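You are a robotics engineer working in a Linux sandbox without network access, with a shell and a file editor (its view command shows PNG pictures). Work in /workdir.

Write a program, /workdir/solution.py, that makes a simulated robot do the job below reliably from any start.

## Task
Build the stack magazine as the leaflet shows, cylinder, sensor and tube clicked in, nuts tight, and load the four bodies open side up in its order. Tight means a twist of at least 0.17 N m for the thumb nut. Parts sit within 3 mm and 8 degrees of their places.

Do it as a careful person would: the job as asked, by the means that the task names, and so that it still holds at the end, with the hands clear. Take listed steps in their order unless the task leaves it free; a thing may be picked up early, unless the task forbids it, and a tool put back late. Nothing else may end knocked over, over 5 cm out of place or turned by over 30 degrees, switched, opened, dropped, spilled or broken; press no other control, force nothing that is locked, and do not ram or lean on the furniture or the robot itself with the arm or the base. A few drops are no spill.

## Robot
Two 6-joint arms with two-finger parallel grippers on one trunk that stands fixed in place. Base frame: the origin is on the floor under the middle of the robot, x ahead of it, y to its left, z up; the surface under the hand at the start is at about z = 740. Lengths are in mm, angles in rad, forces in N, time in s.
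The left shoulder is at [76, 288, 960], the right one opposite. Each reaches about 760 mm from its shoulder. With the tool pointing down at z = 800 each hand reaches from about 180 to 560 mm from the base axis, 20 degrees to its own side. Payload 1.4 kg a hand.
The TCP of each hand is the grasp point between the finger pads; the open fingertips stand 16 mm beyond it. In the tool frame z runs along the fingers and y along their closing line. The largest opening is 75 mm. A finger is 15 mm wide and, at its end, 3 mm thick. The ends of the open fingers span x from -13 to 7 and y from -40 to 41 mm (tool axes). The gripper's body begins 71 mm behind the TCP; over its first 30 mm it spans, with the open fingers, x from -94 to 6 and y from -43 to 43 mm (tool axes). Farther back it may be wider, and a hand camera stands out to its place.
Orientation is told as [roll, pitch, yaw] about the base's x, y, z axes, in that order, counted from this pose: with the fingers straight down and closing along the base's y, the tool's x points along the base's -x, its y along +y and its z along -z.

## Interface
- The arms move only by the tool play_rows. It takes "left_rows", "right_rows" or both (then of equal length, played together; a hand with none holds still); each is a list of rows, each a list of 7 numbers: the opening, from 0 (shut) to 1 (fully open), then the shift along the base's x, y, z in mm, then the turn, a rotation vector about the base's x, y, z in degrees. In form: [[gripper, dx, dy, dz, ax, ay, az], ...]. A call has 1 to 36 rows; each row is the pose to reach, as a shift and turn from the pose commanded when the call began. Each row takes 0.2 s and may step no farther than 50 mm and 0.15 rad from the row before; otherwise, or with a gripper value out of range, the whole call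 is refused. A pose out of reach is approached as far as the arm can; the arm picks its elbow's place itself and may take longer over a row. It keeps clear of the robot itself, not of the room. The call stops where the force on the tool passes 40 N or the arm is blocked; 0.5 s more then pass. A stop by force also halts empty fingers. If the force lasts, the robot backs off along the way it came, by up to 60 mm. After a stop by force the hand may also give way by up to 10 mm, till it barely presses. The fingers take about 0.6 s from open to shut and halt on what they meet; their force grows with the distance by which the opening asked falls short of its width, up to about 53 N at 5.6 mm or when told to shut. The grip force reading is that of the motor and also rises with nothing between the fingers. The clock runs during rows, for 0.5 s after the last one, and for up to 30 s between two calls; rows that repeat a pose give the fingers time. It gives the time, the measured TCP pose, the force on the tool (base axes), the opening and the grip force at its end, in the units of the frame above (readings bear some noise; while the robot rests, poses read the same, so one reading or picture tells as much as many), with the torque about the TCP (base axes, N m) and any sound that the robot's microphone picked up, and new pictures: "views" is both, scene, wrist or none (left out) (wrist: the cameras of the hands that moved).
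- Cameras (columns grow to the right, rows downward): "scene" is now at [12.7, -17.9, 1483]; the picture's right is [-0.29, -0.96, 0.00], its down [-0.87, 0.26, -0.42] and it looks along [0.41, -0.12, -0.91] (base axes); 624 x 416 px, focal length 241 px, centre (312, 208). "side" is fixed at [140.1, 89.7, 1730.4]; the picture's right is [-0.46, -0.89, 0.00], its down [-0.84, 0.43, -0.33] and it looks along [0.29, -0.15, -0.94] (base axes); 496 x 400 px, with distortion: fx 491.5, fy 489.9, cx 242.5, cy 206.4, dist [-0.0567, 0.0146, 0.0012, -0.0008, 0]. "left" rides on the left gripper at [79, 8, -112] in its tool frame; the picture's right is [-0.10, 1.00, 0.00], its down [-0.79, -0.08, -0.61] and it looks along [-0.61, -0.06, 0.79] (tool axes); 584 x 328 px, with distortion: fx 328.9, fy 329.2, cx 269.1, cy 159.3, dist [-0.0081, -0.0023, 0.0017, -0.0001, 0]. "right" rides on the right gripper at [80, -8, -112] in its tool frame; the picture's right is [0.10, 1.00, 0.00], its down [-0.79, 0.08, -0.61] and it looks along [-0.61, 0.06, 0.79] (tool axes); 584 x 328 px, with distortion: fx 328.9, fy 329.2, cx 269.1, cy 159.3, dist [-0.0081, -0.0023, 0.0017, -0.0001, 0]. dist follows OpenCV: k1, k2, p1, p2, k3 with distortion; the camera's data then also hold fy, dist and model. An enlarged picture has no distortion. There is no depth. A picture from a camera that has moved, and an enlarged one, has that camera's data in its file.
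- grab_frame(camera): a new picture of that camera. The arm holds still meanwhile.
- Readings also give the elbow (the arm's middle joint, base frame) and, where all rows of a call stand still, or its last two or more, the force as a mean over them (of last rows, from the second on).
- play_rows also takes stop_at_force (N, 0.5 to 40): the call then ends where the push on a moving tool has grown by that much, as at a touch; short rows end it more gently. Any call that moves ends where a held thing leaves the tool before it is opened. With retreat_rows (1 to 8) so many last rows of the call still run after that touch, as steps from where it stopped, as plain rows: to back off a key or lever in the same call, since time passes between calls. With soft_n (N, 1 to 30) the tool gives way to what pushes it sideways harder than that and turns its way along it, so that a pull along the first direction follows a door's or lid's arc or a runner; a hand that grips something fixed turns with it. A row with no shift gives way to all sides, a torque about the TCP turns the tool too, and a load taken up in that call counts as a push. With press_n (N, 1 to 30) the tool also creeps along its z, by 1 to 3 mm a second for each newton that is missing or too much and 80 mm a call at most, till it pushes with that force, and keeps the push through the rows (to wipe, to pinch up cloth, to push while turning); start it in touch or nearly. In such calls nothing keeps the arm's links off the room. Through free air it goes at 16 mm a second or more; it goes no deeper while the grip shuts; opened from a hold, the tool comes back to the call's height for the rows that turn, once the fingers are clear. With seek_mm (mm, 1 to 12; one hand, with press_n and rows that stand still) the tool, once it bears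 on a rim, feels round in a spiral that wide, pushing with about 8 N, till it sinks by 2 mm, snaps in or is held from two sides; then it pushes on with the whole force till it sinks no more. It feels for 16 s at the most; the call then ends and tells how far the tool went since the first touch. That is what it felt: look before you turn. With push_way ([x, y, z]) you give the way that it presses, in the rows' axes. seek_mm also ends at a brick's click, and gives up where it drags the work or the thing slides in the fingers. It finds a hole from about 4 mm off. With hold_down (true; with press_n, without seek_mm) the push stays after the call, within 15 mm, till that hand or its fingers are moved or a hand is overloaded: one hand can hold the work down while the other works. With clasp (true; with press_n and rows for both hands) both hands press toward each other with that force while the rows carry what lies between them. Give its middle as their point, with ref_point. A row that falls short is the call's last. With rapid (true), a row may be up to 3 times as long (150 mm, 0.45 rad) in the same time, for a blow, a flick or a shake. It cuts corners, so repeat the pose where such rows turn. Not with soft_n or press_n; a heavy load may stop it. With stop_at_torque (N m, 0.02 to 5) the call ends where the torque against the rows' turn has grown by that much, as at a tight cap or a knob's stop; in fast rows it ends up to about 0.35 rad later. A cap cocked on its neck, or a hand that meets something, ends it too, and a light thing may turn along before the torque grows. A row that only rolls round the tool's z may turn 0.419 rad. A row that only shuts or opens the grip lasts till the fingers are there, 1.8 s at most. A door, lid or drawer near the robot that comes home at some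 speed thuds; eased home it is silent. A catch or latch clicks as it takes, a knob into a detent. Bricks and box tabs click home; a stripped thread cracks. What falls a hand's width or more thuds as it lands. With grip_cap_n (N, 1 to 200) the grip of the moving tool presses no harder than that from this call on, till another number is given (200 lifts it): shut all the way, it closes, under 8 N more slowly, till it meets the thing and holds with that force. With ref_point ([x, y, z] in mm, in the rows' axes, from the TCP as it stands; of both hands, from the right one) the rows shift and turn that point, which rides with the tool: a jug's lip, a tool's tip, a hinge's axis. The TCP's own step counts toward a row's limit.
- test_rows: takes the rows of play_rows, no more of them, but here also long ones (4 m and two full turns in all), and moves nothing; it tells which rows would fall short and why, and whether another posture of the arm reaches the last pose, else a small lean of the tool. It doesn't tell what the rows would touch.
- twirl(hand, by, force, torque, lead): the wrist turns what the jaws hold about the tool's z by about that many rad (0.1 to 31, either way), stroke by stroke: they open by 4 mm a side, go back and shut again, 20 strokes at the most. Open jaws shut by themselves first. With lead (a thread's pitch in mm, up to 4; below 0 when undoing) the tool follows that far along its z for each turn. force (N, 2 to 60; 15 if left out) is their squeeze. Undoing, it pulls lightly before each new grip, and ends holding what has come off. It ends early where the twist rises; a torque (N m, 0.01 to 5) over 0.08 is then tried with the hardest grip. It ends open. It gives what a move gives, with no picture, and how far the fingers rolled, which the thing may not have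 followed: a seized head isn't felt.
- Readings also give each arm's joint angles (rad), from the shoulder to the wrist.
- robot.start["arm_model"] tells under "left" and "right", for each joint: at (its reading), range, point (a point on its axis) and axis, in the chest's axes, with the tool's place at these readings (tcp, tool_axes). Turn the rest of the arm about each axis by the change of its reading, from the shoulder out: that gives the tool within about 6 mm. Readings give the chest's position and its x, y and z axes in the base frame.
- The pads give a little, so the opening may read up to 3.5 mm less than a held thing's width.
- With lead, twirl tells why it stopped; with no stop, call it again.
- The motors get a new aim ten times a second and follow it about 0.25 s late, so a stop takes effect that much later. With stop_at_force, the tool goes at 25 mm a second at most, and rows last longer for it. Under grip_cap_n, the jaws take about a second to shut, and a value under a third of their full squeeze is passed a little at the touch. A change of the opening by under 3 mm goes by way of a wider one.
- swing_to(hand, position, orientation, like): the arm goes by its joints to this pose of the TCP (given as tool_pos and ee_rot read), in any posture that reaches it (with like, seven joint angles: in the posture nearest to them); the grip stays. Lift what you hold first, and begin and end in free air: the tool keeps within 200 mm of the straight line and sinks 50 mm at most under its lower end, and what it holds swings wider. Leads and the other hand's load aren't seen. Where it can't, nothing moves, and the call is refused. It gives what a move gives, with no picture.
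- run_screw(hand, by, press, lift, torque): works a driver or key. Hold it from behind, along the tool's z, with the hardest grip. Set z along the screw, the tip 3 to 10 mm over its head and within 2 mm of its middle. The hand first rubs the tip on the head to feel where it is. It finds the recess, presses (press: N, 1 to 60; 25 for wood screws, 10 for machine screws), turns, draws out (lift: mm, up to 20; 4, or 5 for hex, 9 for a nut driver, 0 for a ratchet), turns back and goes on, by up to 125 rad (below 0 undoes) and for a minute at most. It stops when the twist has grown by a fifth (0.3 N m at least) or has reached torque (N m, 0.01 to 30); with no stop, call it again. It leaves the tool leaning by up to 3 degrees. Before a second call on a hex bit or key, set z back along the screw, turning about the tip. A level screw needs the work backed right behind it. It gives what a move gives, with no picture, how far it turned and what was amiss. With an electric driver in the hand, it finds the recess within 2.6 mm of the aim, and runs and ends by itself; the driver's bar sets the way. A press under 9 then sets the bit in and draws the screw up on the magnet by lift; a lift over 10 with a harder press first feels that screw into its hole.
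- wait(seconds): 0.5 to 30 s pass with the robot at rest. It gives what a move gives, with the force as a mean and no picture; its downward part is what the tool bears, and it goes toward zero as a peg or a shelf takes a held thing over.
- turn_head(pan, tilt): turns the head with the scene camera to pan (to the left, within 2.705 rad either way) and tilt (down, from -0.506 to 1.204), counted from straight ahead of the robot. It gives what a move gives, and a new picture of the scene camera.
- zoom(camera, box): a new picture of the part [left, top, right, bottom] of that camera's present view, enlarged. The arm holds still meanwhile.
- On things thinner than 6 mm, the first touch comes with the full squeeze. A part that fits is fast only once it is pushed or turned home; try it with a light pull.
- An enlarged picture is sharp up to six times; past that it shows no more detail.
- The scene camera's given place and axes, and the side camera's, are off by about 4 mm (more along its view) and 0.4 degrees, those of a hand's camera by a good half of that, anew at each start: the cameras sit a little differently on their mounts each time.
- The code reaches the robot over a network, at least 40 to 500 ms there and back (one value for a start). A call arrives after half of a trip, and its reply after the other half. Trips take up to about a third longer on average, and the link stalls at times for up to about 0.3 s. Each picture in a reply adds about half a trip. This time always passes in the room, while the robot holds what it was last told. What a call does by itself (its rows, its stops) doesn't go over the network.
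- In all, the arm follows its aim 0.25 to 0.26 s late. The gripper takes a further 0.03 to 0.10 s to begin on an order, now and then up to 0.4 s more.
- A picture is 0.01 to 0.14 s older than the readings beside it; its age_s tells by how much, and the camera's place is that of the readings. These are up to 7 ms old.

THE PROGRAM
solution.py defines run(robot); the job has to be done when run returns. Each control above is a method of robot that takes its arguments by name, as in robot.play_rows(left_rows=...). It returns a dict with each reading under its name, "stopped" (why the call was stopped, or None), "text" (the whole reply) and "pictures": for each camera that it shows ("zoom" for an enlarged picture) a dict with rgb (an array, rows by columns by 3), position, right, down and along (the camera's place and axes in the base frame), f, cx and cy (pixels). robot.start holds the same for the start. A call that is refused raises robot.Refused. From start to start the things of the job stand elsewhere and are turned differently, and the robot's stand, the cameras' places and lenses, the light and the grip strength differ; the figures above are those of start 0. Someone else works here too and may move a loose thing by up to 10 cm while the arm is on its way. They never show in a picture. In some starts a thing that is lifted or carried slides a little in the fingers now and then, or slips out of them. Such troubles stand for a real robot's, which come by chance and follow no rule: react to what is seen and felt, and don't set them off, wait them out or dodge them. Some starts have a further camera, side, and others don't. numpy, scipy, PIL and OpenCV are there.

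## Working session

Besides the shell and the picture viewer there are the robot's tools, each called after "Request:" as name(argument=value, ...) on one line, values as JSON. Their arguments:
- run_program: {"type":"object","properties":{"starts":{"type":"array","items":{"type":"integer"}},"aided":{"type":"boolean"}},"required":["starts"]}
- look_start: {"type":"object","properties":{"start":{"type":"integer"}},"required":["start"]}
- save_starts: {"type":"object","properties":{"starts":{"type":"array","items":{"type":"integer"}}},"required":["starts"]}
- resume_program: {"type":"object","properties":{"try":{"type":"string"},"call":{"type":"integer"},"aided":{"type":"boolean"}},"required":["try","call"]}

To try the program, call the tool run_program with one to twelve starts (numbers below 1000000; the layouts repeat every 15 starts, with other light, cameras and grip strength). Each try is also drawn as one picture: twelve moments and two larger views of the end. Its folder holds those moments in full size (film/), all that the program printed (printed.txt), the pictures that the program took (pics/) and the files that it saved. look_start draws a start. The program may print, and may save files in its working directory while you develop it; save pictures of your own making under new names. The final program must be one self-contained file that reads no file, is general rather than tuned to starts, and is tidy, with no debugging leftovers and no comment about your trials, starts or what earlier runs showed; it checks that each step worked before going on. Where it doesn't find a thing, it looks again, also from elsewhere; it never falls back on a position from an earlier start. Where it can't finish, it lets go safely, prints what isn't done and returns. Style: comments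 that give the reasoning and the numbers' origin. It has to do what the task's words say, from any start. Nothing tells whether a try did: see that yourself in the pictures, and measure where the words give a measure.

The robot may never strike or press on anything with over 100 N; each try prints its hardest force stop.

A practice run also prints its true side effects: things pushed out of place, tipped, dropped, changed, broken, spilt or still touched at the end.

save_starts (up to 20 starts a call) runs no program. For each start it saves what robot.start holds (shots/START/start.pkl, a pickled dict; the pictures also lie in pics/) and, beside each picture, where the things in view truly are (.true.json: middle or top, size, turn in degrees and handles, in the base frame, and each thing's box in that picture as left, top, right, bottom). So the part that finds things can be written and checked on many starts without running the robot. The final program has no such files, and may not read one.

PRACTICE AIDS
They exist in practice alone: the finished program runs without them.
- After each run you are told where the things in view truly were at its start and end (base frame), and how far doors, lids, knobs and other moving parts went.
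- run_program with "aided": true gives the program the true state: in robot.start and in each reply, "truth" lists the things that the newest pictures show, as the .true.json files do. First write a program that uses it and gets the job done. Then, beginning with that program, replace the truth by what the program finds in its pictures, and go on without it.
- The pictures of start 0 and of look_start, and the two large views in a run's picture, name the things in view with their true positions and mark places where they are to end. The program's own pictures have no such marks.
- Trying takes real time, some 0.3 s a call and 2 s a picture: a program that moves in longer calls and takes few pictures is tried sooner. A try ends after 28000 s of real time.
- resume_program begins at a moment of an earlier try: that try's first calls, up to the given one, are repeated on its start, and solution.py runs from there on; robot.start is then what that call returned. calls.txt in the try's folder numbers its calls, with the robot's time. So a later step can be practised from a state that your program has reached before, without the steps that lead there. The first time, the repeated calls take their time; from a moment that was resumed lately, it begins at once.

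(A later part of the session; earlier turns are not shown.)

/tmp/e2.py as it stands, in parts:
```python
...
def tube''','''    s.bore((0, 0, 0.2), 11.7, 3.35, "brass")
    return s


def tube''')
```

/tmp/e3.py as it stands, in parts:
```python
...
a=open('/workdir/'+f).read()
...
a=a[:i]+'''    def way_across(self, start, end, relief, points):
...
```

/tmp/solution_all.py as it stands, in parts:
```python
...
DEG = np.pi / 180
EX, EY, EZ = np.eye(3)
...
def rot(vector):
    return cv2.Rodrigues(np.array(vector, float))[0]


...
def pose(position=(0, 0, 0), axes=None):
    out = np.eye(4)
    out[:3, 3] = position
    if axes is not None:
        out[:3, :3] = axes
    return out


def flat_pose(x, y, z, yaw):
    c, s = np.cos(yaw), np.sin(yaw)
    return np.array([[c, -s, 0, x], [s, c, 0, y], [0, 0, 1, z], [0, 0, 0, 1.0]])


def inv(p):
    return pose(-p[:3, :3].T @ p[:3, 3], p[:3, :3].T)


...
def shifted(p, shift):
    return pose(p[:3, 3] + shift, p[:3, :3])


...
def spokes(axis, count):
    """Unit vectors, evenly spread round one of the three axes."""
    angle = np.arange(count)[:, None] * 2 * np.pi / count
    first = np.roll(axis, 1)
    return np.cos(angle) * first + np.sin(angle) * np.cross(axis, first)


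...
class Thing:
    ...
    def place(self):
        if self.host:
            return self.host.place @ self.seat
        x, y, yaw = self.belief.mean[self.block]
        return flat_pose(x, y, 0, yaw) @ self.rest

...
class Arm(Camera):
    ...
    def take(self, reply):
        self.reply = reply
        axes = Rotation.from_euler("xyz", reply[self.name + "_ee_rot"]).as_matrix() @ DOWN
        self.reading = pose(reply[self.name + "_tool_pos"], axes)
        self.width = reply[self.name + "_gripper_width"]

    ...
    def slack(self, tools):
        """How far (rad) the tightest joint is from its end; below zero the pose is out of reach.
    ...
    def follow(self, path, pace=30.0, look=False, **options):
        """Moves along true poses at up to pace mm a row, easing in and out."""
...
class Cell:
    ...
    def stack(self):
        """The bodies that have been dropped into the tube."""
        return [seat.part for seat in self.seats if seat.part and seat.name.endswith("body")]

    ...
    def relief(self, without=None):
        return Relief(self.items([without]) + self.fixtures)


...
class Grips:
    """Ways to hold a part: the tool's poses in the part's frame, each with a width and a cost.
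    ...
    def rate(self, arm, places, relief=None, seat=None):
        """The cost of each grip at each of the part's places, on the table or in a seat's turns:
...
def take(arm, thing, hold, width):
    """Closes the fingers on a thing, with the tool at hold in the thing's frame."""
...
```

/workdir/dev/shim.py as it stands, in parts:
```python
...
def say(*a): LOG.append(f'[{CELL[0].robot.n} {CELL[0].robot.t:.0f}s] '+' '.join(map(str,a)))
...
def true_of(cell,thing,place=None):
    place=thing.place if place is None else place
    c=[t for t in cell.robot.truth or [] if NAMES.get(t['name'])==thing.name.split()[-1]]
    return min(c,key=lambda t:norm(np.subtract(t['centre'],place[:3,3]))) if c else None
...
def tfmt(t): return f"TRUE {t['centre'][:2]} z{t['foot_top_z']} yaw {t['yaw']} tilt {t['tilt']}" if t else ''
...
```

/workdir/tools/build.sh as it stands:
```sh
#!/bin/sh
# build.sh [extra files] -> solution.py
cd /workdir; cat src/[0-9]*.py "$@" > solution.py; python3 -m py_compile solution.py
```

```bash
cd /workdir; sed -n 120,292p src/90_survey.py; cat dev/e_pull.py; cat tools/resume.py; cat dev/shim.py
```

```text
    """The x of the table's front edge and the y of the wall at its left end."""
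    xs, ys = np.arange(200, 950, 2), np.arange(-300, 620, 2)
    bare = scene.chance(np.stack(np.meshgrid(xs, ys, [TABLE_Z]), -1)[:, :, 0], TABLE) > 0.6
    return xs[np.argmax(bare[ys < 300].mean(0) > 0.3)], ys[bare[:, xs > 550].mean(1) > 0.1].max(initial=400)


def on_leaflet(right, up):
    """A point of the A3 leaflet, from the middle of its lower edge; it leans back by 30 degrees."""
    return right, up * np.cos(60 * DEG), up * np.sin(60 * DEG)


def in_step(step, left, down):
    """A point of a step's box, from its top right corner. The boxes are 80 by 87.3 mm, five in a row."""
    row, column = divmod(step - 1, 5)
    return on_leaflet(80 * column - 120 - left, 269 - 87.3 * row - down)


def read_leaflet(scene):
    """The leaflet's pose and the colours of the bodies in its steps 8 to 11; None if it can't be read."""
    marks = [(on_leaflet(right, up), "white") for right in range(-205, 206, 41) for up in (6, 291)]
    marks += [(on_leaflet(right, up), "white") for right in (-205, 205) for up in range(30, 290, 30)]
    marks += [((right, -out, 0), "table") for right in range(-205, 206, 41) for out in (8, 20)]
    marks += [(on_leaflet(right, up), "table") for right in (-230, -217, 217, 230) for up in (20, 50, 80)]
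    for step, (left, down) in itertools.product(range(1, 12), ((21, 3), (24, 3), (21, 6), (24, 6))):
        marks += [(in_step(step, left, down), "metal"), (in_step(step, left + 10, down), "white")]  # the pale blue inset
    marks += [(in_step(4, 10, 9), "yellow"), (in_step(6, 10, 9), "brass")] * 4
    points, materials = np.array([mark[0] for mark in marks]), np.array([MATERIALS.index(mark[1]) for mark in marks])
    template = points, materials, np.full(len(marks), 1 / len(marks))
    starts = itertools.product(range(560, 900, 30), range(-240, 241, 30), np.arange(-125, -54, 5) * DEG)
    starts = np.array([flat_pose(x, y, TABLE_Z, yaw) for x, y, yaw in starts])
    starts = starts[np.argsort(-scene.chance(apply(starts, points), materials).mean(1))[:25]]
    share, place = best_match(scene.match(template, start @ flat_pose(0, 0, 0, turn * DEG), 18)
                              for start in starts for turn in (-1.7, 0, 1.7))
    share, place = best_match(scene.match(template, place @ flat_pose(0, 0, 0, turn * DEG), 6) for turn in np.arange(-4, 4.1, 0.5))
    # A body fills about half of these 18 mm squares.
    icons = [[in_step(step, left, down) for left in range(1, 20, 2) for down in range(0, 19, 2)] for step in (8, 9, 10, 11)]
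    votes = np.array([scene.chance(apply(place, icons), MATERIALS.index(colour)).mean(1) for colour in BODY_COLOURS])
    if share < LEAST_MATCH or votes.max(0).min() < 0.2:
        return None
    return place, [BODY_COLOURS[k] for k in votes.argmax(0)]


def easel_shape():
    """The leaflet's stand, as steps that hem it in with 5 mm to spare."""
    s = Shape(500)
    for k in range(8):
        s.box((-215, 215), (19 * k - 5, 200), (0, 33.5 * (k + 1)), "white")
    return s


def materials_of(parts):
    return list({solid.material for shape, _ in parts for solid in shape.solids})


def search(scene, thing, rest):
    """The best match for a thing in that attitude anywhere in a scene: its share and its pose."""
    parts, kind = scene.camera.cell.parts_of(thing), thing.kind
    size = max(1.5 * kind.radius, kind.height)
    yaws = np.arange(0, 2 * np.pi / (len(kind.spins) if abs(rest[2, 2]) > 0.9 else 1) - 0.01, 20 * DEG)
    places = [flat_pose(*spot, yaw) @ rest for spot in scene.blobs(materials_of(parts), size, kind.height, 5) for yaw in yaws]
    matches = sorted((scene.match(scene.template(parts, place), place, 0.3 * size) for place in places), key=lambda m: -m[0])
    places = [pose(place[:3, 3], rot(turn * DEG * EZ) @ place[:3, :3]) for _, place in matches[:3] for turn in range(-12, 13, 4)]
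    return best_match(scene.match(scene.template(parts, place), place, 4) for place in places)


def locate(scene, thing, matches):
    """Measures a thing at the best of these matches, if its edges bear that out too."""
    fits = []
    for share, place in matches:
        if share > LEAST_MATCH:
            # The place is as unsure as the camera's own, but in this picture it is right to a few mm.
            thing.lay(place, 25, 15 * DEG)
            fit = scene.camera.fit(scene.view, thing, doubt=7)
            if fit.support > LEAST_SUPPORT:
                odds = 0 if place[2, 2] > 0.9 else 0.08 if thing.suspect else 0.25  # against its having tumbled
                fits.append((share + fit.support / 2 - odds, place, fit))
    thing.lost = True
    if fits:
        _, place, fit = best_match(fits)
        thing.lay(place, 25, 15 * DEG)
        scene.camera.believe(fit)
        scene.claim_thing(thing)


def locate_lost(scene):
    """Seeks the lost things in a scene. Large ones come first, as they hold likenesses of small
    ones. Those that match less well when upright come last, and may have tumbled."""
    cell = scene.camera.cell
    for shape, place in cell.easel:
        scene.claim(apply(place, shape.corners), np.arange(1, len(MATERIALS)))
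    unsure = []
    for thing in sorted((t for t in cell.things if not t.host), key=lambda t: (t.lost, -t.kind.radius)):
        if not thing.lost:
            scene.claim_thing(thing)
            continue
        match = search(scene, thing, pose())
        locate(scene, thing, [match] if match[0] > SURE_MATCH or thing is cell.base else [])
        unsure += [(match[0], thing)] * thing.lost
    for _, thing in sorted(unsure, key=lambda pair: -pair[0]):
        locate(scene, thing, [search(scene, thing, rest) for rest in thing.kind.rests])


def learn_room(scene):
    """Notes the table's bounds and the leaflet, and from that the parts to look for."""
    cell, leaflet = scene.camera.cell, read_leaflet(scene)
    if not leaflet:
        raise Trouble("the leaflet can't be read")
    cell.table_front, cell.wall = find_table(scene)
    cell.easel = [(easel_shape(), leaflet[0])]
    cell.seats = seats_for(leaflet[1])
    cell.things = [Thing(cell.belief, name) for name in ("base", *(seat.name for seat in cell.seats))]
    cell.base = cell.things[0]


def survey(cell, pan):
    """Finds all loose things anew. What the head doesn't see, the hands look for from close by."""
    for arm in cell.arms:
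        arm.park()
    scene = Scene(cell.head, cell.head.mosaic(pan))
    if not cell.seats:
        learn_room(scene)
    for thing in cell.things:
        thing.lost = not thing.host
    locate_lost(scene)
    calibrate(cell)
    for thing in cell.loose():
        if thing.suspect or tilt_of(thing.place) > 0.5:
            inspect(cell, thing)
    for y, x in itertools.product((300, 100, -130, -360), (cell.table_front + 90, 560)):
        if any(thing.lost for thing in cell.things):
            arm = cell.arms[y < 0]
            arm.travel(arm.vantage(np.array([x, y, TABLE_Z]), 0, 170), look=True)
            locate_lost(Scene(arm, arm.view))


def inspect(cell, thing):
    """Tells from close by how a thing lies; from the head, some attitudes look much alike."""
    arm = look_at(cell, thing)
    scene = Scene(arm, arm.view)
    for other in cell.things:
        if other is not thing and not (other.lost or other.host):
            scene.claim_thing(other)
    locate(scene, thing, [search(scene, thing, rest) for rest in thing.kind.rests])
    thing.suspect = thing.lost


def calibrate(cell):
    """Shows the base to each hand from three sides, which tells most of the arm's errors."""
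    for arm in cell.arms:
        if not arm.calibrated and not cell.base.lost:
            for roll, height in ((0, 150), (1.2, 130), (-1.2, 130)):
                arm.travel(arm.vantage(cell.base.place[:3, 3], roll, height), look=True)
                if arm.mount is arm.given_mount:
                    arm.find_fingers()
                sight(arm, cell.base)
            arm.calibrated = True


def find_window(cell, sensor):
    """Tells the sensor's front from its back, by a hand's picture of one of its broad sides."""
    middle = apply(sensor.place, (0, 0, 21))
    eyes = np.concatenate([middle + radius * spokes(EZ, 16) + 170 * EZ for radius in (130, 200, 270)])
    arm = look_from(cell, eyes[np.abs(unit(eyes - middle) @ sensor.place[:3, 1]) > 0.4], middle)
    sight(arm, sensor)
    place = inv(arm.eye(arm.view)[0]) @ sensor.place
    side = np.sign(inv(place)[1, 3])
    patches = [[(x, 8 * side, middle + z) for x in (-3, 0, 3) for z in (-3, 0, 3)] for middle in (23, 9)]
    r, g, b = np.log(np.median(arm.view.sample(arm.view.project(apply(place, patches))), 1) + 8).T
    redder = (r - g)[0] - (r - g)[1]  # 0.3 to 0.6 for the window against the yellow below it
    if (r - b).min() < 0.2 or 0.08 < abs(redder) < 0.16:
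        raise Trouble("the sensor's window can't be made out")
    if (redder > 0.12) == (side > 0):
        sensor.rest = sensor.rest @ flat_pose(0, 0, 0, np.pi)
class Enough(BaseException): pass
def work(cell,attempt):
    base=cell.base; body=cell.stack[0]; tube=cell.seats[6].part
    def state(tag):
        cell.robot.grab_frame(camera=arm.name); t=true_of(cell,body); b=true_of(cell,tube)
        say('>>>',tag,tfmt(t),'tube',tfmt(b),'base',true_of(cell,base)['yaw'],arm.reply[arm.name+'_wrist_force'],arm.reply[arm.name+'_moment'],arm.width,arm.reply['stopped'])
    grips=Grips([((0,0,50),EY,48,0)],rises=(0,))
    places=tube.place@tube.kind.spins
    costs=[grips.rate(a,places,cell.relief())-6*np.minimum(a.slack(places[:,None]@grips.tools),0.5) for a in cell.arms]
    h,j,k=np.unravel_index(np.argmin(costs),np.shape(costs)); arm=cell.arms[h]
    hold=tube.kind.spins[j]@grips.tools[k]
    say('hold',arm.name,stepf(hold),np.min(costs))
    take(arm,tube,hold,48); arm.held=None
    state('taken')
    axis=pose(tube.place[:3,3])
    def turn(a):
        t0=arm.tool
        try: arm.follow([axis@flat_pose(0,0,0,x*DEG)@inv(axis)@t0 for x in np.linspace(0,a,6)[1:]],pace=15)
        except Trouble: pass
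        state(('turn',a))
    if TURN: turn(20); turn(-40); turn(20)
    for k in range(8):
        arm.follow([shifted(arm.tool,(4 if k<6 else 15)*EZ)],pace=2); state(('up',k))
    raise Enough
TURN=True
import sys,glob,pickle,zlib,base64
d='/workdir/runs/'+sys.argv[1]; m=pickle.load(open(d+'/log.pkl','rb'))[2]
if len(sys.argv)<3: print({k:v[0] for k,v in m.items()}); sys.exit()
c=int(sys.argv[2]); open('/workdir/dev/state.py','w').write(f'RESUME=({c},{base64.b64encode(zlib.compress(m[c][1]))!r})\n'); print(d,'call',c,m[c][0])


# ======================= development shim (not part of the final program) =======================
import pickle, time, traceback, io, base64, zlib
np.set_printoptions(suppress=True, precision=2, linewidth=200)
NAMES={'magazine base':'base','pusher block':'pusher','tube bridge':'bridge','feed cylinder':'cylinder','light sensor':'sensor','thumb nut':'nut','stack tube':'tube','wide-bore cylinder body':'body'}
RESUME=None; STOP_AFTER=None; LOG=[]; CELL=[]
def say(*a): LOG.append(f'[{CELL[0].robot.n} {CELL[0].robot.t:.0f}s] '+' '.join(map(str,a)))
def _pack(r):
    r=dict(r); r['pictures']={k:{**p,'rgb':cv2.imencode('.jpg',np.ascontiguousarray(p['rgb']),[cv2.IMWRITE_JPEG_QUALITY,97,cv2.IMWRITE_JPEG_SAMPLING_FACTOR,cv2.IMWRITE_JPEG_SAMPLING_FACTOR_444])[1]} for k,p in r.get('pictures',{}).items()}; return r
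class Shim:
    def __init__(s,robot):
        s.r=robot; s.start=robot.start; s.Refused=robot.Refused; s.log=[]; s.truth=robot.start.get('truth'); s.t=0; s.n=RESUME[0] if RESUME else 0; s.marks={}
    def __getattr__(s,name):
        def f(**k):
            try: r=getattr(s.r,name)(**k)
            except s.Refused as e: say("!!!!! REFUSED",e,"<"," ".join(f.name for f in traceback.extract_stack()[-7:-1])); raise
            s.n+=1
            s.log.append((name,k,_pack(r))); s.t=r.get('t',s.t)
            if r.get('truth'): s.truth=r['truth']
            for key in r:
                if 'out of reach' in key: say('   ~',key[:5],r[key][:150])
            if r.get('heard') or (r.get('stopped') and 'stop_at_torque' not in k): say('   ~',r.get('heard') or '',r.get('stopped') or '')
            return r
        return f
    def save(s):
        pickle.dump((s.start,s.log,s.marks),open("log.pkl","wb")); open('trace.txt','w').write('\n'.join(LOG)+'\n')
def true_of(cell,thing,place=None):
    place=thing.place if place is None else place
    c=[t for t in cell.robot.truth or [] if NAMES.get(t['name'])==thing.name.split()[-1]]
    return min(c,key=lambda t:norm(np.subtract(t['centre'],place[:3,3]))) if c else None
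def fmt(p): return f'{p[:3,3].round(1)} yaw {yaw_of(p)/DEG:.1f} tilt {tilt_of(p)/DEG:.1f}'
def tfmt(t): return f"TRUE {t['centre'][:2]} z{t['foot_top_z']} yaw {t['yaw']} tilt {t['tilt']}" if t else ''
def stepf(p): s=pose_step(p); return f'{s[:3].round(1)} {(s[3:]/DEG).round(1)}'
class _P(pickle.Pickler):
    def persistent_id(s,o):
        if isinstance(o,Shim): return ('robot',)
        if isinstance(o,View): return ('view',)
        if isinstance(o,dict) and 'pictures' in o: return ('reply',)
        if isinstance(o,type) and globals().get(o.__name__) is o: return ('cls',o.__name__)
        if isinstance(o,(Kind,Shape)):
            for n,k in KINDS.items():
                if o is k: return ('kind',n)
                if o is k.shape: return ('shape',n)
def _loads(b,robot):
    class U(pickle.Unpickler):
        def persistent_load(s,p):
            return {'robot':lambda:robot,'view':lambda:None,'reply':lambda:None,'cls':lambda:globals()[p[1]],'kind':lambda:KINDS[p[1]],'shape':lambda:KINDS[p[1]].shape}[p[0]]()
    return U(io.BytesIO(b)).load()
def checkpoint(cell,tag,obj=None):
    f=io.BytesIO(); _P(f).dump((cell,obj)); cell.robot.marks[cell.robot.n]=(tag,f.getvalue())
def restore(robot):
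    n,b=RESUME; cell,obj=_loads(zlib.decompress(base64.b64decode(b)),robot)
    for a in cell.arms: a.take(robot.start)
    for c in cell.arms+[cell.head]: c.frame()
    return cell,obj
```

```bash
cd /workdir; cat tools/tr.sh; tools/tr.sh 045_start70 312 333 220; cat dev/trace.py | head -70; ls runs | tail -20
```

```text
#!/bin/sh
# tr.sh RUNDIR from to : trace lines of these calls
grep -v 'search scene\|fit scene\|search left\|search right\|SURVEY? base' /workdir/runs/$1/trace.txt | awk -v a=$2 -v b=$3 '{n=substr($1,2)+0; if(n>=a&&n<=b)print}' | sed 's/ *\[ */ [/g; s/  */ /g; s/^ \[//; s/; the commanded pose.*one//' | cut -c1-${4:-150}
312 1024s] eased [-5.0, 3.3, 2.5]
314 1028s] seated [-0. -0.2 0.2] [-0.7 0.4 -0. ] 0.95 TRUE [399.0, 63.0] z [782.0, 866.0] yaw 4.0 tilt 0
314 1028s] ===== purple body:r lean 15/15 w40 cost 0.8 from [472. -155.] to [398. 63.] 29
319 1046s] took purple body in 5 w 38.6 gf 53.2
321 1049s] held purple body d1 sup 0.81 [-0.2 0. -0.2] [-0. -0.2 0. ] w 38.6
323 1058s] lined in 2 [0.3 -0.3 -1.6] [-0.2 -0. 0.2]
324 1062s] at [0.2 0.5 0.9] [-0. 0. 0.2] F [1.1, -0.1, 0.5]
326 1065s] held purple body d1 sup 0.80 [-0.2 0. -0.2] [-0. -0.3 -0. ] w 38.6
327 1070s] lined in 1 [-0.3 -0. 2.8] [-0.2 -0. -0.1]
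328 1074s] at [0.5 -0.2 -0. ] [-0.2 -0.1 -0.1] F [0.6, 1.8, 0.6]
class Enough(BaseException): pass
def _wrap(name,before=None,after=None,owner=None):
    old=getattr(owner,name) if owner else globals()[name]
    def new(*a,**k):
        s=before and before(*a,**k)
        r=old(*a,**k)
        if after: after(r,s,*a,**k)
        return r
    setattr(owner,name,new) if owner else globals().__setitem__(name,new)
def _d(m): return f"{m.thing.name}:{m.arm.name[0]} lean {tilt_of(m.thing.place@m.hold@pose(axes=DOWN))/DEG:.0f}/{tilt_of(m.goal@m.hold@pose(axes=DOWN))/DEG:.0f} w{m.width} cost {m.cost:.1f} from {m.thing.place[:2,3].round()} to {m.goal[:2,3].round()} {yaw_of(m.goal)/DEG:.0f}"
def _now(arm,seat): return stepf(pose(axes=seat[:3,:3])@inv(arm.cell.base.place@seat)@arm.tool@arm.grip@pose(axes=seat[:3,:3].T))
def _fit(f,s,cam,views,thing,*a,**k):
    if thing.host and thing.name.endswith('body'): pass
    elif f.support<0.6 or cam.name!='scene' and norm(pose_step(inv(f.guess)@f.place)[:3])>4: say(f'    fit {cam.name} {thing.name} sup {f.support:.2f} innov {stepf(inv(f.guess)@f.place)}')
_wrap('fit',after=_fit,owner=Camera)
_wrap('find_fingers',after=lambda r,s,arm:say('fingers',r,stepf(inv(arm.given_mount)@arm.mount)),owner=Arm)
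_wrap('look_at_held',after=lambda f,s,arm,v,d=1:(f.support<0.6 or d==1) and say(f'    held {arm.held.name} d{d} sup {f.support:.2f} {stepf(arm.mount@f.place@inv(arm.taken))} w {arm.width}'),owner=Arm)
_wrap('miss_of',after=lambda h,s,arm,place:say('    at',_now(arm,place),'F',arm.reply[arm.name+'_wrist_force']))
_wrap('line_up',lambda arm,*a:arm.cell.robot.n,lambda r,n,arm,base,seat,*a:say('    lined in',arm.cell.robot.n-n,_now(arm,seat)))
_wrap('turn_nut',after=lambda t,s,arm,nut,turns,**o:(arm.reply['stopped'] or not o) and say(f'    nut h {nut.seat[2,3]:.2f} rows {len(turns)} twist {t} {(arm.reply["stopped"] or "")[:30]}'))
_wrap('search',after=lambda r,s,scene,thing,rest:r[0]>0.55 and say(f'  search {scene.camera.name} {thing.name} {r[0]:.2f}',fmt(r[1])))
_wrap('learn_room',after=lambda r,s,scene:say('room',CELL[0].table_front,CELL[0].wall,fmt(CELL[0].easel[0][1]),[x.name[0] for x in CELL[0].seats[7:]]))
_wrap('plan_step',lambda cell,seat:checkpoint(cell,'plan '+seat.name),lambda r,s,cell,seat:say('=====' if r[1] else '-- stop',_d(r[0])))
_wrap('plan_drag',lambda cell:checkpoint(cell,'plan drag'),lambda r,s,cell:say('-- drag',r and _d(r),'base',fmt(cell.base.place),tfmt(true_of(cell,cell.base))))
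_wrap('plan_aside',after=lambda r,s,*a:say('-- aside',_d(r)))
_wrap('take',lambda arm,*a:arm.cell.robot.n,lambda r,n,arm,thing,*a:say('  took',thing.name,'in',arm.cell.robot.n-n,'w',arm.width,'gf',arm.reply[arm.name+'_gripper_force']))
_wrap('seated',after=lambda r,s,arm,thing,*a:thing.name!='nut' and say('  seated',stepf(inv(thing.seat)@r[0]),f'{r[1]:.2f}',tfmt(true_of(arm.cell,thing))))
_wrap('find_window',lambda c,t:t.place,lambda r,p,c,t:say('  window',stepf(inv(p)@t.place)))
_wrap('let_go',lambda arm:checkpoint(arm.cell,'let go') if arm.name=='left' else 0)
_wrap('confirm_top',lambda cell:checkpoint(cell,'confirm body'))
_wrap('centre_lowest',lambda cell:checkpoint(cell,'centre'))
_wrap('find_body',after=lambda r,s,arm,body,*a:say('  body',f'{r[0]:.2f}',r[1],'base',fmt(body.host.place),tfmt(true_of(arm.cell,body))))
_wrap('poke',after=lambda r,s,cell:say('  poke',r[0].name,stepf(r[1])))
_wrap('tighten',lambda arm,yaws,nut:checkpoint(arm.cell,'tighten'))
_wrap('inspect',after=lambda r,s,cell,t:say('  inspect',t.name,'LOST'*t.lost,fmt(t.place),tfmt(true_of(cell,t))))
_wrap('set_aside',lambda arm:say('  set aside',arm.held.name))
_wrap('reach_nut',after=lambda r,s,cell,nut,h:say('  nut arm',r[0].name,[len(arc_round(a,nut)) for a in cell.arms]))
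_wrap('push_to_stop',after=lambda r,s,arm:say('    pushed to',stepf(inv(arm.cell.base.place)@arm.tool@arm.grip),arm.reply[arm.name+'_wrist_force']))
_wrap('ease',after=lambda r,s,arm:say('    eased',arm.reply[arm.name+'_wrist_force']),owner=Arm)
_trouble=Trouble.__init__
def _tr(self,msg):
    _trouble(self,msg); say('!!!!! TROUBLE',msg,'<',' '.join(f.name for f in traceback.extract_stack()[-6:-1]))
Trouble.__init__=_tr
_Cell=Cell.__init__
def _ci(self,robot):
    CELL[:]=[self]
    if not RESUME: _Cell(self,robot)
    if RESUME:
        old,_=restore(robot); self.__dict__.update(old.__dict__)
        for c in self.arms+[self.head]: c.cell=self
        if 'fixtures' in self.__dict__: self.easel=self.__dict__.pop('fixtures')[:1]
        for s,n in zip(self.seats,seats_for(['purple','yellow','teal','purple'])): s.spins,s.holds,s.costs=n.spins,n.holds,n.costs
        Arm.find_fingers=lambda arm:True
Cell.__init__=_ci
_survey=survey
def survey(cell,*a,**k):
    if RESUME and not hasattr(survey,'once'): survey.once=1; return
    _survey(cell,*a,**k)
    for t in cell.things:
        q=true_of(cell,t)
        if not t.host and (t.lost or q and (norm(np.subtract(q['centre'][:2],t.corners.mean(0)[:2]))>22 or abs(q['tilt']-tilt_of(t.place)/DEG)>10)): say('  SURVEY?',t.name,'LOST'*t.lost,fmt(t.place),tfmt(q))
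    if STOP_AFTER=='survey':
        find_window(cell,cell.loose('sensor')[0])
        for t in cell.things: say('  =',t.name,'LOST'*t.lost,fmt(t.place),tfmt(true_of(cell,t)))
        raise Enough
_run=run
def run(robot):
    robot=Shim(robot)
    try: _run(robot)
    except Enough: pass
040_start57
041_start57
042_start61
043_start61
044_start57
045_start70
045_start71
045_start72
045_start73
045_start74
045_start75
045_start76
045_start77
045_start78
045_start79
045_start80
045_start81
046_start70
047_start70
048_start70
```

```bash
cd /workdir; cat runs/048*/trace.txt | cut -c1-260 | tail -22
```

```text
[334 0s] hold left [-0.2  1.  60. ] [115.7 137.9   0. ] -2.8663472200775257
[339 1098s]   took tube in 5 w 46.8 gf 52.6
[340 1098s] >>> taken TRUE [399.0, 63.0] z[772.0, 804.0] yaw -122.0 tilt 7 tube TRUE [399.0, 63.0] z[782.0, 866.0] yaw 4.0 tilt 0 base -52.0 [1.2, -1.6, 2.3] [0.4, 0.49, -0.12] 46.8 None
[342 1100s] >>> ('turn', 20) TRUE [399.0, 68.0] z[773.0, 804.0] yaw -118.0 tilt 7 tube TRUE [399.0, 67.0] z[782.0, 867.0] yaw 22.0 tilt 1 base -47.0 [-1.0, 2.5, 2.5] [0.03, -0.11, -0.09] 46.8 None
[344 1104s] >>> ('turn', -40) TRUE [411.0, 73.0] z[773.0, 803.0] yaw -128.0 tilt 7 tube TRUE [411.0, 74.0] z[782.0, 866.0] yaw -2.0 tilt 0 base -54.0 [7.9, 2.3, 3.5] [0.06, 0.03, 0.6] 46.4 None
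[346 1107s] >>> ('turn', 20) TRUE [408.0, 78.0] z[773.0, 803.0] yaw -120.0 tilt 7 tube TRUE [409.0, 78.0] z[782.0, 866.0] yaw 10.0 tilt 0 base -49.0 [4.3, 3.0, 1.2] [0.08, 0.15, -0.64] 46.4 None
[348 1108s] >>> ('up', 0) TRUE [407.0, 75.0] z[772.0, 804.0] yaw -118.0 tilt 7 tube TRUE [407.0, 74.0] z[782.0, 866.0] yaw 13.0 tilt 0 base -47.0 [-1.6, 3.2, -5.8] [0.12, -0.67, 0.03] 46.4 None
[349 1109s]    ~ pop 
[350 1109s] >>> ('up', 1) TRUE [406.0, 74.0] z[774.0, 803.0] yaw -119.0 tilt 5 tube TRUE [407.0, 74.0] z[787.0, 871.0] yaw 13.0 tilt 0 base -47.0 [-1.4, 4.6, -2.0] [0.14, -0.17, -0.05] 46.4 None
[352 1111s] >>> ('up', 2) TRUE [406.0, 74.0] z[774.0, 803.0] yaw -119.0 tilt 5 tube TRUE [406.0, 74.0] z[790.0, 875.0] yaw 13.0 tilt 1 base -47.0 [2.2, 1.2, -2.3] [0.17, -0.15, -0.02] 46.4 None
[354 1112s] >>> ('up', 3) TRUE [405.0, 72.0] z[777.0, 810.0] yaw -120.0 tilt 10 tube TRUE [404.0, 71.0] z[795.0, 881.0] yaw 13.0 tilt 2 base -47.0 [1.3, 0.5, -0.6] [0.08, -0.14, -0.01] 46.4 None
[356 1113s] >>> ('up', 4) TRUE [404.0, 71.0] z[776.0, 814.0] yaw -119.0 tilt 16 tube TRUE [403.0, 71.0] z[799.0, 885.0] yaw 13.0 tilt 2 base -47.0 [1.3, 1.1, -0.4] [0.11, -0.14, -0.03] 46.4 None
[358 1115s] >>> ('up', 5) TRUE [403.0, 71.0] z[776.0, 818.0] yaw -118.0 tilt 22 tube TRUE [402.0, 71.0] z[802.0, 888.0] yaw 13.0 tilt 2 base -47.0 [1.3, 0.0, -1.4] [0.1, -0.11, -0.02] 46.4 None
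[360 1118s] >>> ('up', 6) TRUE [407.0, 74.0] z[761.0, 801.0] yaw -105.0 tilt 16 tube TRUE [397.0, 67.0] z[818.0, 906.0] yaw 13.0 tilt 4 base -47.0 [0.4, 0.5, -1.4] [0.01, -0.06, 0.0] 46.4 None
[362 1120s] >>> ('up', 7) TRUE [407.0, 74.0] z[761.0, 801.0] yaw -105.0 tilt 16 tube TRUE [396.0, 67.0] z[833.0, 921.0] yaw 13.0 tilt 4 base -47.0 [2.7, -1.4, -0.4] [0.03, -0.05, 0.01] 46.4 None
```

```bash
cd /workdir; export OMP_NUM_THREADS=1; cat > dev/e_wig.py <<'E'
class Enough(BaseException): pass
def work(cell,attempt):
    base=cell.base; body=cell.stack[0]; tube=cell.seats[6].part
    def state(tag):
        cell.robot.grab_frame(camera=arm.name); t=true_of(cell,body); b=true_of(cell,tube)
        say('>>>',tag,tfmt(t),'tube',tfmt(b),'base',true_of(cell,base)['yaw'],arm.reply[arm.name+'_wrist_force'],arm.reply['stopped'])
        if t['foot_top_z'][0]<756: raise Enough
    grips=Grips([((0,0,50),EY,48,0)],rises=(0,))
    places=tube.place@tube.kind.spins
    costs=[grips.rate(a,places,cell.relief())-6*np.minimum(a.slack(places[:,None]@grips.tools),0.5) for a in cell.arms]
    h,j,k=np.unravel_index(np.argmin(costs),np.shape(costs)); arm=cell.arms[h]
    hold=tube.kind.spins[j]@grips.tools[k]
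    take(arm,tube,hold,48); arm.held=None
    state('taken')
    def go(tools,tag,pace):
        try: arm.follow(tools,pace=pace)
        except Trouble: pass
        state(tag)
    def wobble(t0,deg,tag):
        axis=pose(tube.place[:3,3]+5*EZ)
        go([axis@pose(axes=rot(deg*DEG*s))@inv(axis)@t0 for s in [*spokes(EZ,8)]*2]+[t0],tag,6)
    t0=arm.tool
    if 'a' in MODE: wobble(t0,3,'wobble snapped')
    for k in range(4):
        arm.follow([shifted(arm.tool,4*EZ)],pace=2); heard=arm.reply.get('heard'); state(('up',k))
        if heard: break
    t0=shifted(t0,4*EZ); axis=pose(tube.place[:3,3])
    go([t0],'at+4',2)
    for m in MODE:
        if m=='t': go([axis@flat_pose(0,0,0,x*DEG)@inv(axis)@t0 for x in (15,30,45,30,15,0,-15,-30,-45,-30,-15,0)],'turn',20)
        if m=='w': wobble(t0,3,'wobble loose')
        if m=='u': go([shifted(t0,h*EZ) for h in (3,-2,3,-2,3,0)],'updown',3)
    raise Enough
MODE='atwutw'
E
python3 tools/resume.py 045_start70 331; tools/build.sh dev/shim.py dev/state.py dev/e_wig.py dev/trace.py
```

```text
/workdir/runs/045_start70 call 331 centre
```

Request:
resume_program(try="045_start70", call=331, aided=true)

```text
start 70: the program ran to its end; ended at 1155 s after 32 calls; force stops 0; side effects: mg tube is still touched; picture: runs/049_start70/film.png
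truly, at the start (base frame, mm): magazine base middle [505.0, 43.0, 771.0], turned -87.0 degrees; pusher block middle [327.0, 236.0, 751.0], turned 49.0 degrees; tube bridge middle [330.0, 114.0, 747.0], turned -120.0 degrees; wide-bore cylinder body middle [472.0, -156.0, 752.0], turned -154.0 degrees; wide-bore cylinder body middle [372.0, 6.0, 752.0], turned -113.0 degrees; wide-bore cylinder body middle [398.0, -154.0, 752.0], turned 5.0 degrees; wide-bore cylinder body middle [586.0, -264.0, 752.0], turned 53.0 degrees; feed cylinder middle [566.0, 324.0, 756.0], turned -171.0 degrees; light sensor middle [464.0, 239.0, 761.0], turned -150.0 degrees; thumb nut middle [389.0, 202.0, 746.0], turned 66.0 degrees; thumb nut middle [371.0, -347.0, 746.0], turned -19.0 degrees; stack tube middle [277.0, -14.0, 782.0], turned -116.0 degrees
truly, at the end (base frame, mm): magazine base middle [427.0, 29.0, 771.0], turned -52.0 degrees; pusher block middle [430.0, 26.0, 763.0], turned -52.0 degrees; tube bridge middle [399.0, 64.0, 785.0], turned -51.0 degrees; wide-bore cylinder body middle [399.0, 63.0, 789.0], turned -125.0 degrees; wide-bore cylinder body middle [473.0, -420.0, 752.0], turned -167.0 degrees; wide-bore cylinder body middle [398.0, -154.0, 752.0], turned 5.0 degrees; wide-bore cylinder body middle [586.0, -264.0, 752.0], turned 53.0 degrees; feed cylinder middle [467.0, -22.0, 774.0], turned -52.0 degrees; light sensor middle [402.0, 134.0, 769.0], turned -52.0 degrees; thumb nut middle [444.0, 100.0, 798.0], turned 12.0 degrees; thumb nut middle [353.0, 28.0, 798.0], turned -164.0 degrees; stack tube middle [399.0, 63.0, 829.0], turned 4.0 degrees; magazine leaflet middle [763.0, 52.0, 873.0], turned -86.0 degrees
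calls 363 t 1154.6
```

```bash
cd /workdir; cat runs/049*/trace.txt | cut -c1-230 | tail -22
```

```text
[339 1098s]   took tube in 5 w 46.8 gf 52.8
[340 1098s] >>> taken TRUE [399.0, 63.0] z[772.0, 804.0] yaw -122.0 tilt 7 tube TRUE [399.0, 63.0] z[782.0, 866.0] yaw 4.0 tilt 0 base -52.0 [2.8, -1.0, 2.5] None
[343 1106s] >>> wobble snapped TRUE [399.0, 63.0] z[772.0, 803.0] yaw -123.0 tilt 7 tube TRUE [399.0, 63.0] z[782.0, 866.0] yaw 4.0 tilt 0 base -52.0 [-3.6, 1.4, 2.8] None
[344 1108s]    ~ pop 
[345 1108s] >>> ('up', 0) TRUE [399.0, 64.0] z[771.0, 804.0] yaw -123.0 tilt 9 tube TRUE [400.0, 64.0] z[784.0, 869.0] yaw 4.0 tilt 0 base -52.0 [-1.6, 0.9, -0.3] None
[347 1109s] >>> at+4 TRUE [399.0, 64.0] z[773.0, 803.0] yaw -123.0 tilt 7 tube TRUE [399.0, 64.0] z[785.0, 870.0] yaw 4.0 tilt 1 base -52.0 [-0.1, 0.4, -0.1] None
[348 1112s]    ~ left  row 13 (row 13: joint 6 at its end (1 is at the shoulder); short by 1.0 mm and 0.07 rad)
[349 1114s]    ~ left  row 5 (row 5: joint 6 at its end (1 is at the shoulder); short by 1.0 mm and 0.07 rad)
[350 1114s] >>> turn TRUE [399.0, 64.0] z[773.0, 803.0] yaw -121.0 tilt 7 tube TRUE [399.0, 65.0] z[785.0, 871.0] yaw 45.0 tilt 2 base -52.0 [2.5, -1.4, -0.8] None
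[354 1130s] >>> wobble loose TRUE [399.0, 63.0] z[773.0, 803.0] yaw -124.0 tilt 6 tube TRUE [399.0, 63.0] z[786.0, 870.0] yaw 5.0 tilt 0 base -52.0 [-0.6, 0.8, 0.6] None
[356 1134s] >>> updown TRUE [399.0, 64.0] z[774.0, 804.0] yaw -123.0 tilt 5 tube TRUE [399.0, 64.0] z[785.0, 870.0] yaw 4.0 tilt 1 base -52.0 [2.3, 0.2, -0.7] None
[357 1137s]    ~ left  row 13 (row 13: joint 6 at its end (1 is at the shoulder); short by 1.0 mm and 0.07 rad)
[358 1138s]    ~ left  row 5 (row 5: joint 6 at its end (1 is at the shoulder); short by 1.0 mm and 0.07 rad)
[359 1138s] >>> turn TRUE [399.0, 64.0] z[773.0, 803.0] yaw -122.0 tilt 6 tube TRUE [399.0, 64.0] z[785.0, 871.0] yaw 45.0 tilt 2 base -52.0 [4.5, -3.3, -1.4] None
[363 1155s] >>> wobble loose TRUE [399.0, 63.0] z[774.0, 803.0] yaw -125.0 tilt 5 tube TRUE [399.0, 63.0] z[786.0, 871.0] yaw 4.0 tilt 1 base -52.0 [-3.4, 1.8, -0.7] None
```

```bash
cd /workdir; grep -h ' body 0\.' runs/045_start7[0-4]/trace.txt | sed 's/base.*TRUE/T/' | cut -c1-120 | head -50; sed -n 1,120p src/90_survey.py | grep -n "def \|^[A-Z_]* =" 
```

```text
[12 7s]   search scene purple body 0.82 [ 476.3 -153.2  740. ] yaw 8.0 tilt 0.0
[12 7s]   search scene yellow body 0.80 [375.2   8.6 740. ] yaw 0.0 tilt 0.0
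[12 7s]   search scene teal body 0.88 [ 402.  -151.3  740. ] yaw 0.0 tilt 0.0
[12 7s]   search scene purple body 0.82 [ 590.7 -261.4  740. ] yaw -8.0 tilt 0.0
[61 206s]   search scene purple body 0.82 [ 586.9 -261.9  740. ] yaw 0.0 tilt 0.0
[61 206s]   search scene yellow body 0.83 [ 475.5 -418.5  740. ] yaw 0.0 tilt 0.0
[61 206s]   search scene teal body 0.88 [ 399.  -152.5  740. ] yaw 4.0 tilt 0.0
[61 206s]   search scene purple body 0.82 [ 473.1 -154.3  740. ] yaw -4.0 tilt 0.0
[334 1089s]   body 0.08 [-56.12   0.    12.51] T [399.0, 63.0] z[772.0, 804.0] yaw -122.0 tilt 7
[336 1094s]   body 0.16 [-55.37   0.11  12.52] T [399.0, 63.0] z[772.0, 804.0] yaw -122.0 tilt 7
[338 1100s]   body 0.13 [-55.29   0.01  12.53] T [399.0, 63.0] z[772.0, 804.0] yaw -122.0 tilt 7
[351 1110s]   search scene purple body 0.83 [ 585.5 -264.4  740. ] yaw -4.0 tilt 0.0
[351 1110s]   search scene yellow body 0.83 [ 473.6 -419.9  740. ] yaw 0.0 tilt 0.0
[351 1110s]   search scene teal body 0.88 [ 398.1 -153.7  740. ] yaw -12.0 tilt 0.0
[353 1125s]   body 0.16 [-55.33   0.01  12.53] T [399.0, 63.0] z[772.0, 804.0] yaw -122.0 tilt 7
[355 1130s]   body 0.16 [-55.42  -0.1   12.53] T [399.0, 63.0] z[772.0, 804.0] yaw -122.0 tilt 7
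[357 1136s]   body 0.16 [-55.15  -0.02  12.53] T [399.0, 63.0] z[772.0, 804.0] yaw -122.0 tilt 7
[370 1147s]   search scene purple body 0.82 [ 585.5 -264.4  740. ] yaw 0.0 tilt 0.0
[370 1147s]   search scene yellow body 0.85 [ 471.4 -419.8  740. ] yaw -8.0 tilt 0.0
[370 1147s]   search scene teal body 0.88 [ 396.9 -154.4  740. ] yaw 8.0 tilt 0.0
[372 1162s]   body 0.10 [-44.32  -0.06  12.5 ] T [399.0, 63.0] z[772.0, 804.0] yaw -122.0 tilt 7
[374 1167s]   body 0.10 [-44.91  -0.01  12.5 ] T [399.0, 63.0] z[772.0, 804.0] yaw -122.0 tilt 7
[376 1171s]   body 0.15 [-55.19  -0.06  12.52] T [399.0, 63.0] z[772.0, 804.0] yaw -122.0 tilt 7
[389 1180s]   search scene purple body 0.82 [ 584.9 -265.9  740. ] yaw 8.0 tilt 0.0
[389 1180s]   search scene yellow body 0.85 [ 472.1 -422.1  740. ] yaw -4.0 tilt 0.0
[389 1180s]   search scene teal body 0.88 [ 396.9 -155.6  740. ] yaw 4.0 tilt 0.0
[391 1195s]   body 0.14 [-55.27   0.12  12.53] T [399.0, 63.0] z[772.0, 804.0] yaw -122.0 tilt 7
[393 1199s]   body 0.11 [-55.3   -0.05  12.52] T [399.0, 63.0] z[772.0, 804.0] yaw -122.0 tilt 7
[395 1204s]   body 0.08 [-55.05  -0.01  12.53] T [399.0, 63.0] z[772.0, 804.0] yaw -122.0 tilt 7
[408 1215s]   search scene purple body 0.82 [ 584.9 -266.9  740. ] yaw 8.0 tilt 0.0
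[408 1215s]   search scene yellow body 0.83 [ 471.2 -422.9  740. ] yaw 0.0 tilt 0.0
[408 1215s]   search scene teal body 0.88 [ 396.8 -156.8  740. ] yaw 8.0 tilt 0.0
[410 1230s]   body 0.55 [-39.78   0.03  12.56] T [399.0, 63.0] z[772.0, 804.0] yaw -122.0 tilt 7
[417 1258s]   body 0.24 [-59.52   0.07  12.46] T [399.0, 63.0] z[772.0, 804.0] yaw -122.0 tilt 7
[419 1262s]   body 0.16 [-40.81  -0.01  12.54] T [399.0, 63.0] z[772.0, 804.0] yaw -122.0 tilt 7
[421 1268s]   body 0.20 [-54.8   -0.01  12.52] T [399.0, 63.0] z[772.0, 804.0] yaw -122.0 tilt 7
[434 1280s]   search scene purple body 0.82 [ 583.2 -265.4  740. ] yaw -4.0 tilt 0.0
[434 1280s]   search scene yellow body 0.85 [ 469.8 -421.4  740. ] yaw 12.0 tilt 0.0
[434 1280s]   search scene teal body 0.87 [ 394.7 -154.5  740. ] yaw -12.0 tilt 0.0
[436 1298s]   body 0.62 [-39.67   0.01  12.55] T [399.0, 63.0] z[772.0, 804.0] yaw -122.0 tilt 7
[451 1342s]   body 0.93 [-44.65   1.1   61.1 ] T [399.0, 63.0] z[772.0, 804.0] yaw -123.0 tilt 7
[453 1347s]   body 0.90 [-44.73   1.11  61.  ] T [399.0, 63.0] z[772.0, 804.0] yaw -123.0 tilt 7
[455 1354s]   body 0.91 [-44.75   1.    62.06] T [399.0, 63.0] z[772.0, 804.0] yaw -123.0 tilt 7
[466 1363s]   search scene purple body 0.83 [ 585.8 -265.4  740. ] yaw 8.0 tilt 0.0
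[466 1363s]   search scene teal body 0.88 [ 397.5 -155.3  740. ] yaw 4.0 tilt 0.0
[468 1379s]   body 0.92 [-44.76   0.9   62.  ] T [399.0, 63.0] z[772.0, 804.0] yaw -123.0 tilt 7
[470 1384s]   body 0.92 [-44.85   0.89  60.54] T [399.0, 63.0] z[772.0, 804.0] yaw -123.0 tilt 7
[472 1390s]   body 0.92 [-44.64   0.97  60.63] T [399.0, 63.0] z[772.0, 804.0] yaw -123.0 tilt 7
[483 1398s]   search scene purple body 0.82 [ 584.  -263.9  740. ] yaw -4.0 tilt 0.0
[483 1398s]   search scene teal body 0.88 [ 396.  -153.9  740. ] yaw 0.0 tilt 0.0
9:LOOKS = {
23:    def __init__(self, camera, view):
52:    def on_level(self, pixels, z):
56:    def pixels(self, points):
59:    def chance(self, points, materials):
65:    def claim(self, points, materials):
71:    def claim_thing(self, thing):
75:    def blobs(self, materials, size, height, count):
86:    def template(self, parts, place):
104:    def match(self, template, place, reach=0.0):
115:def best_match(matches):
119:def find_table(scene):
```

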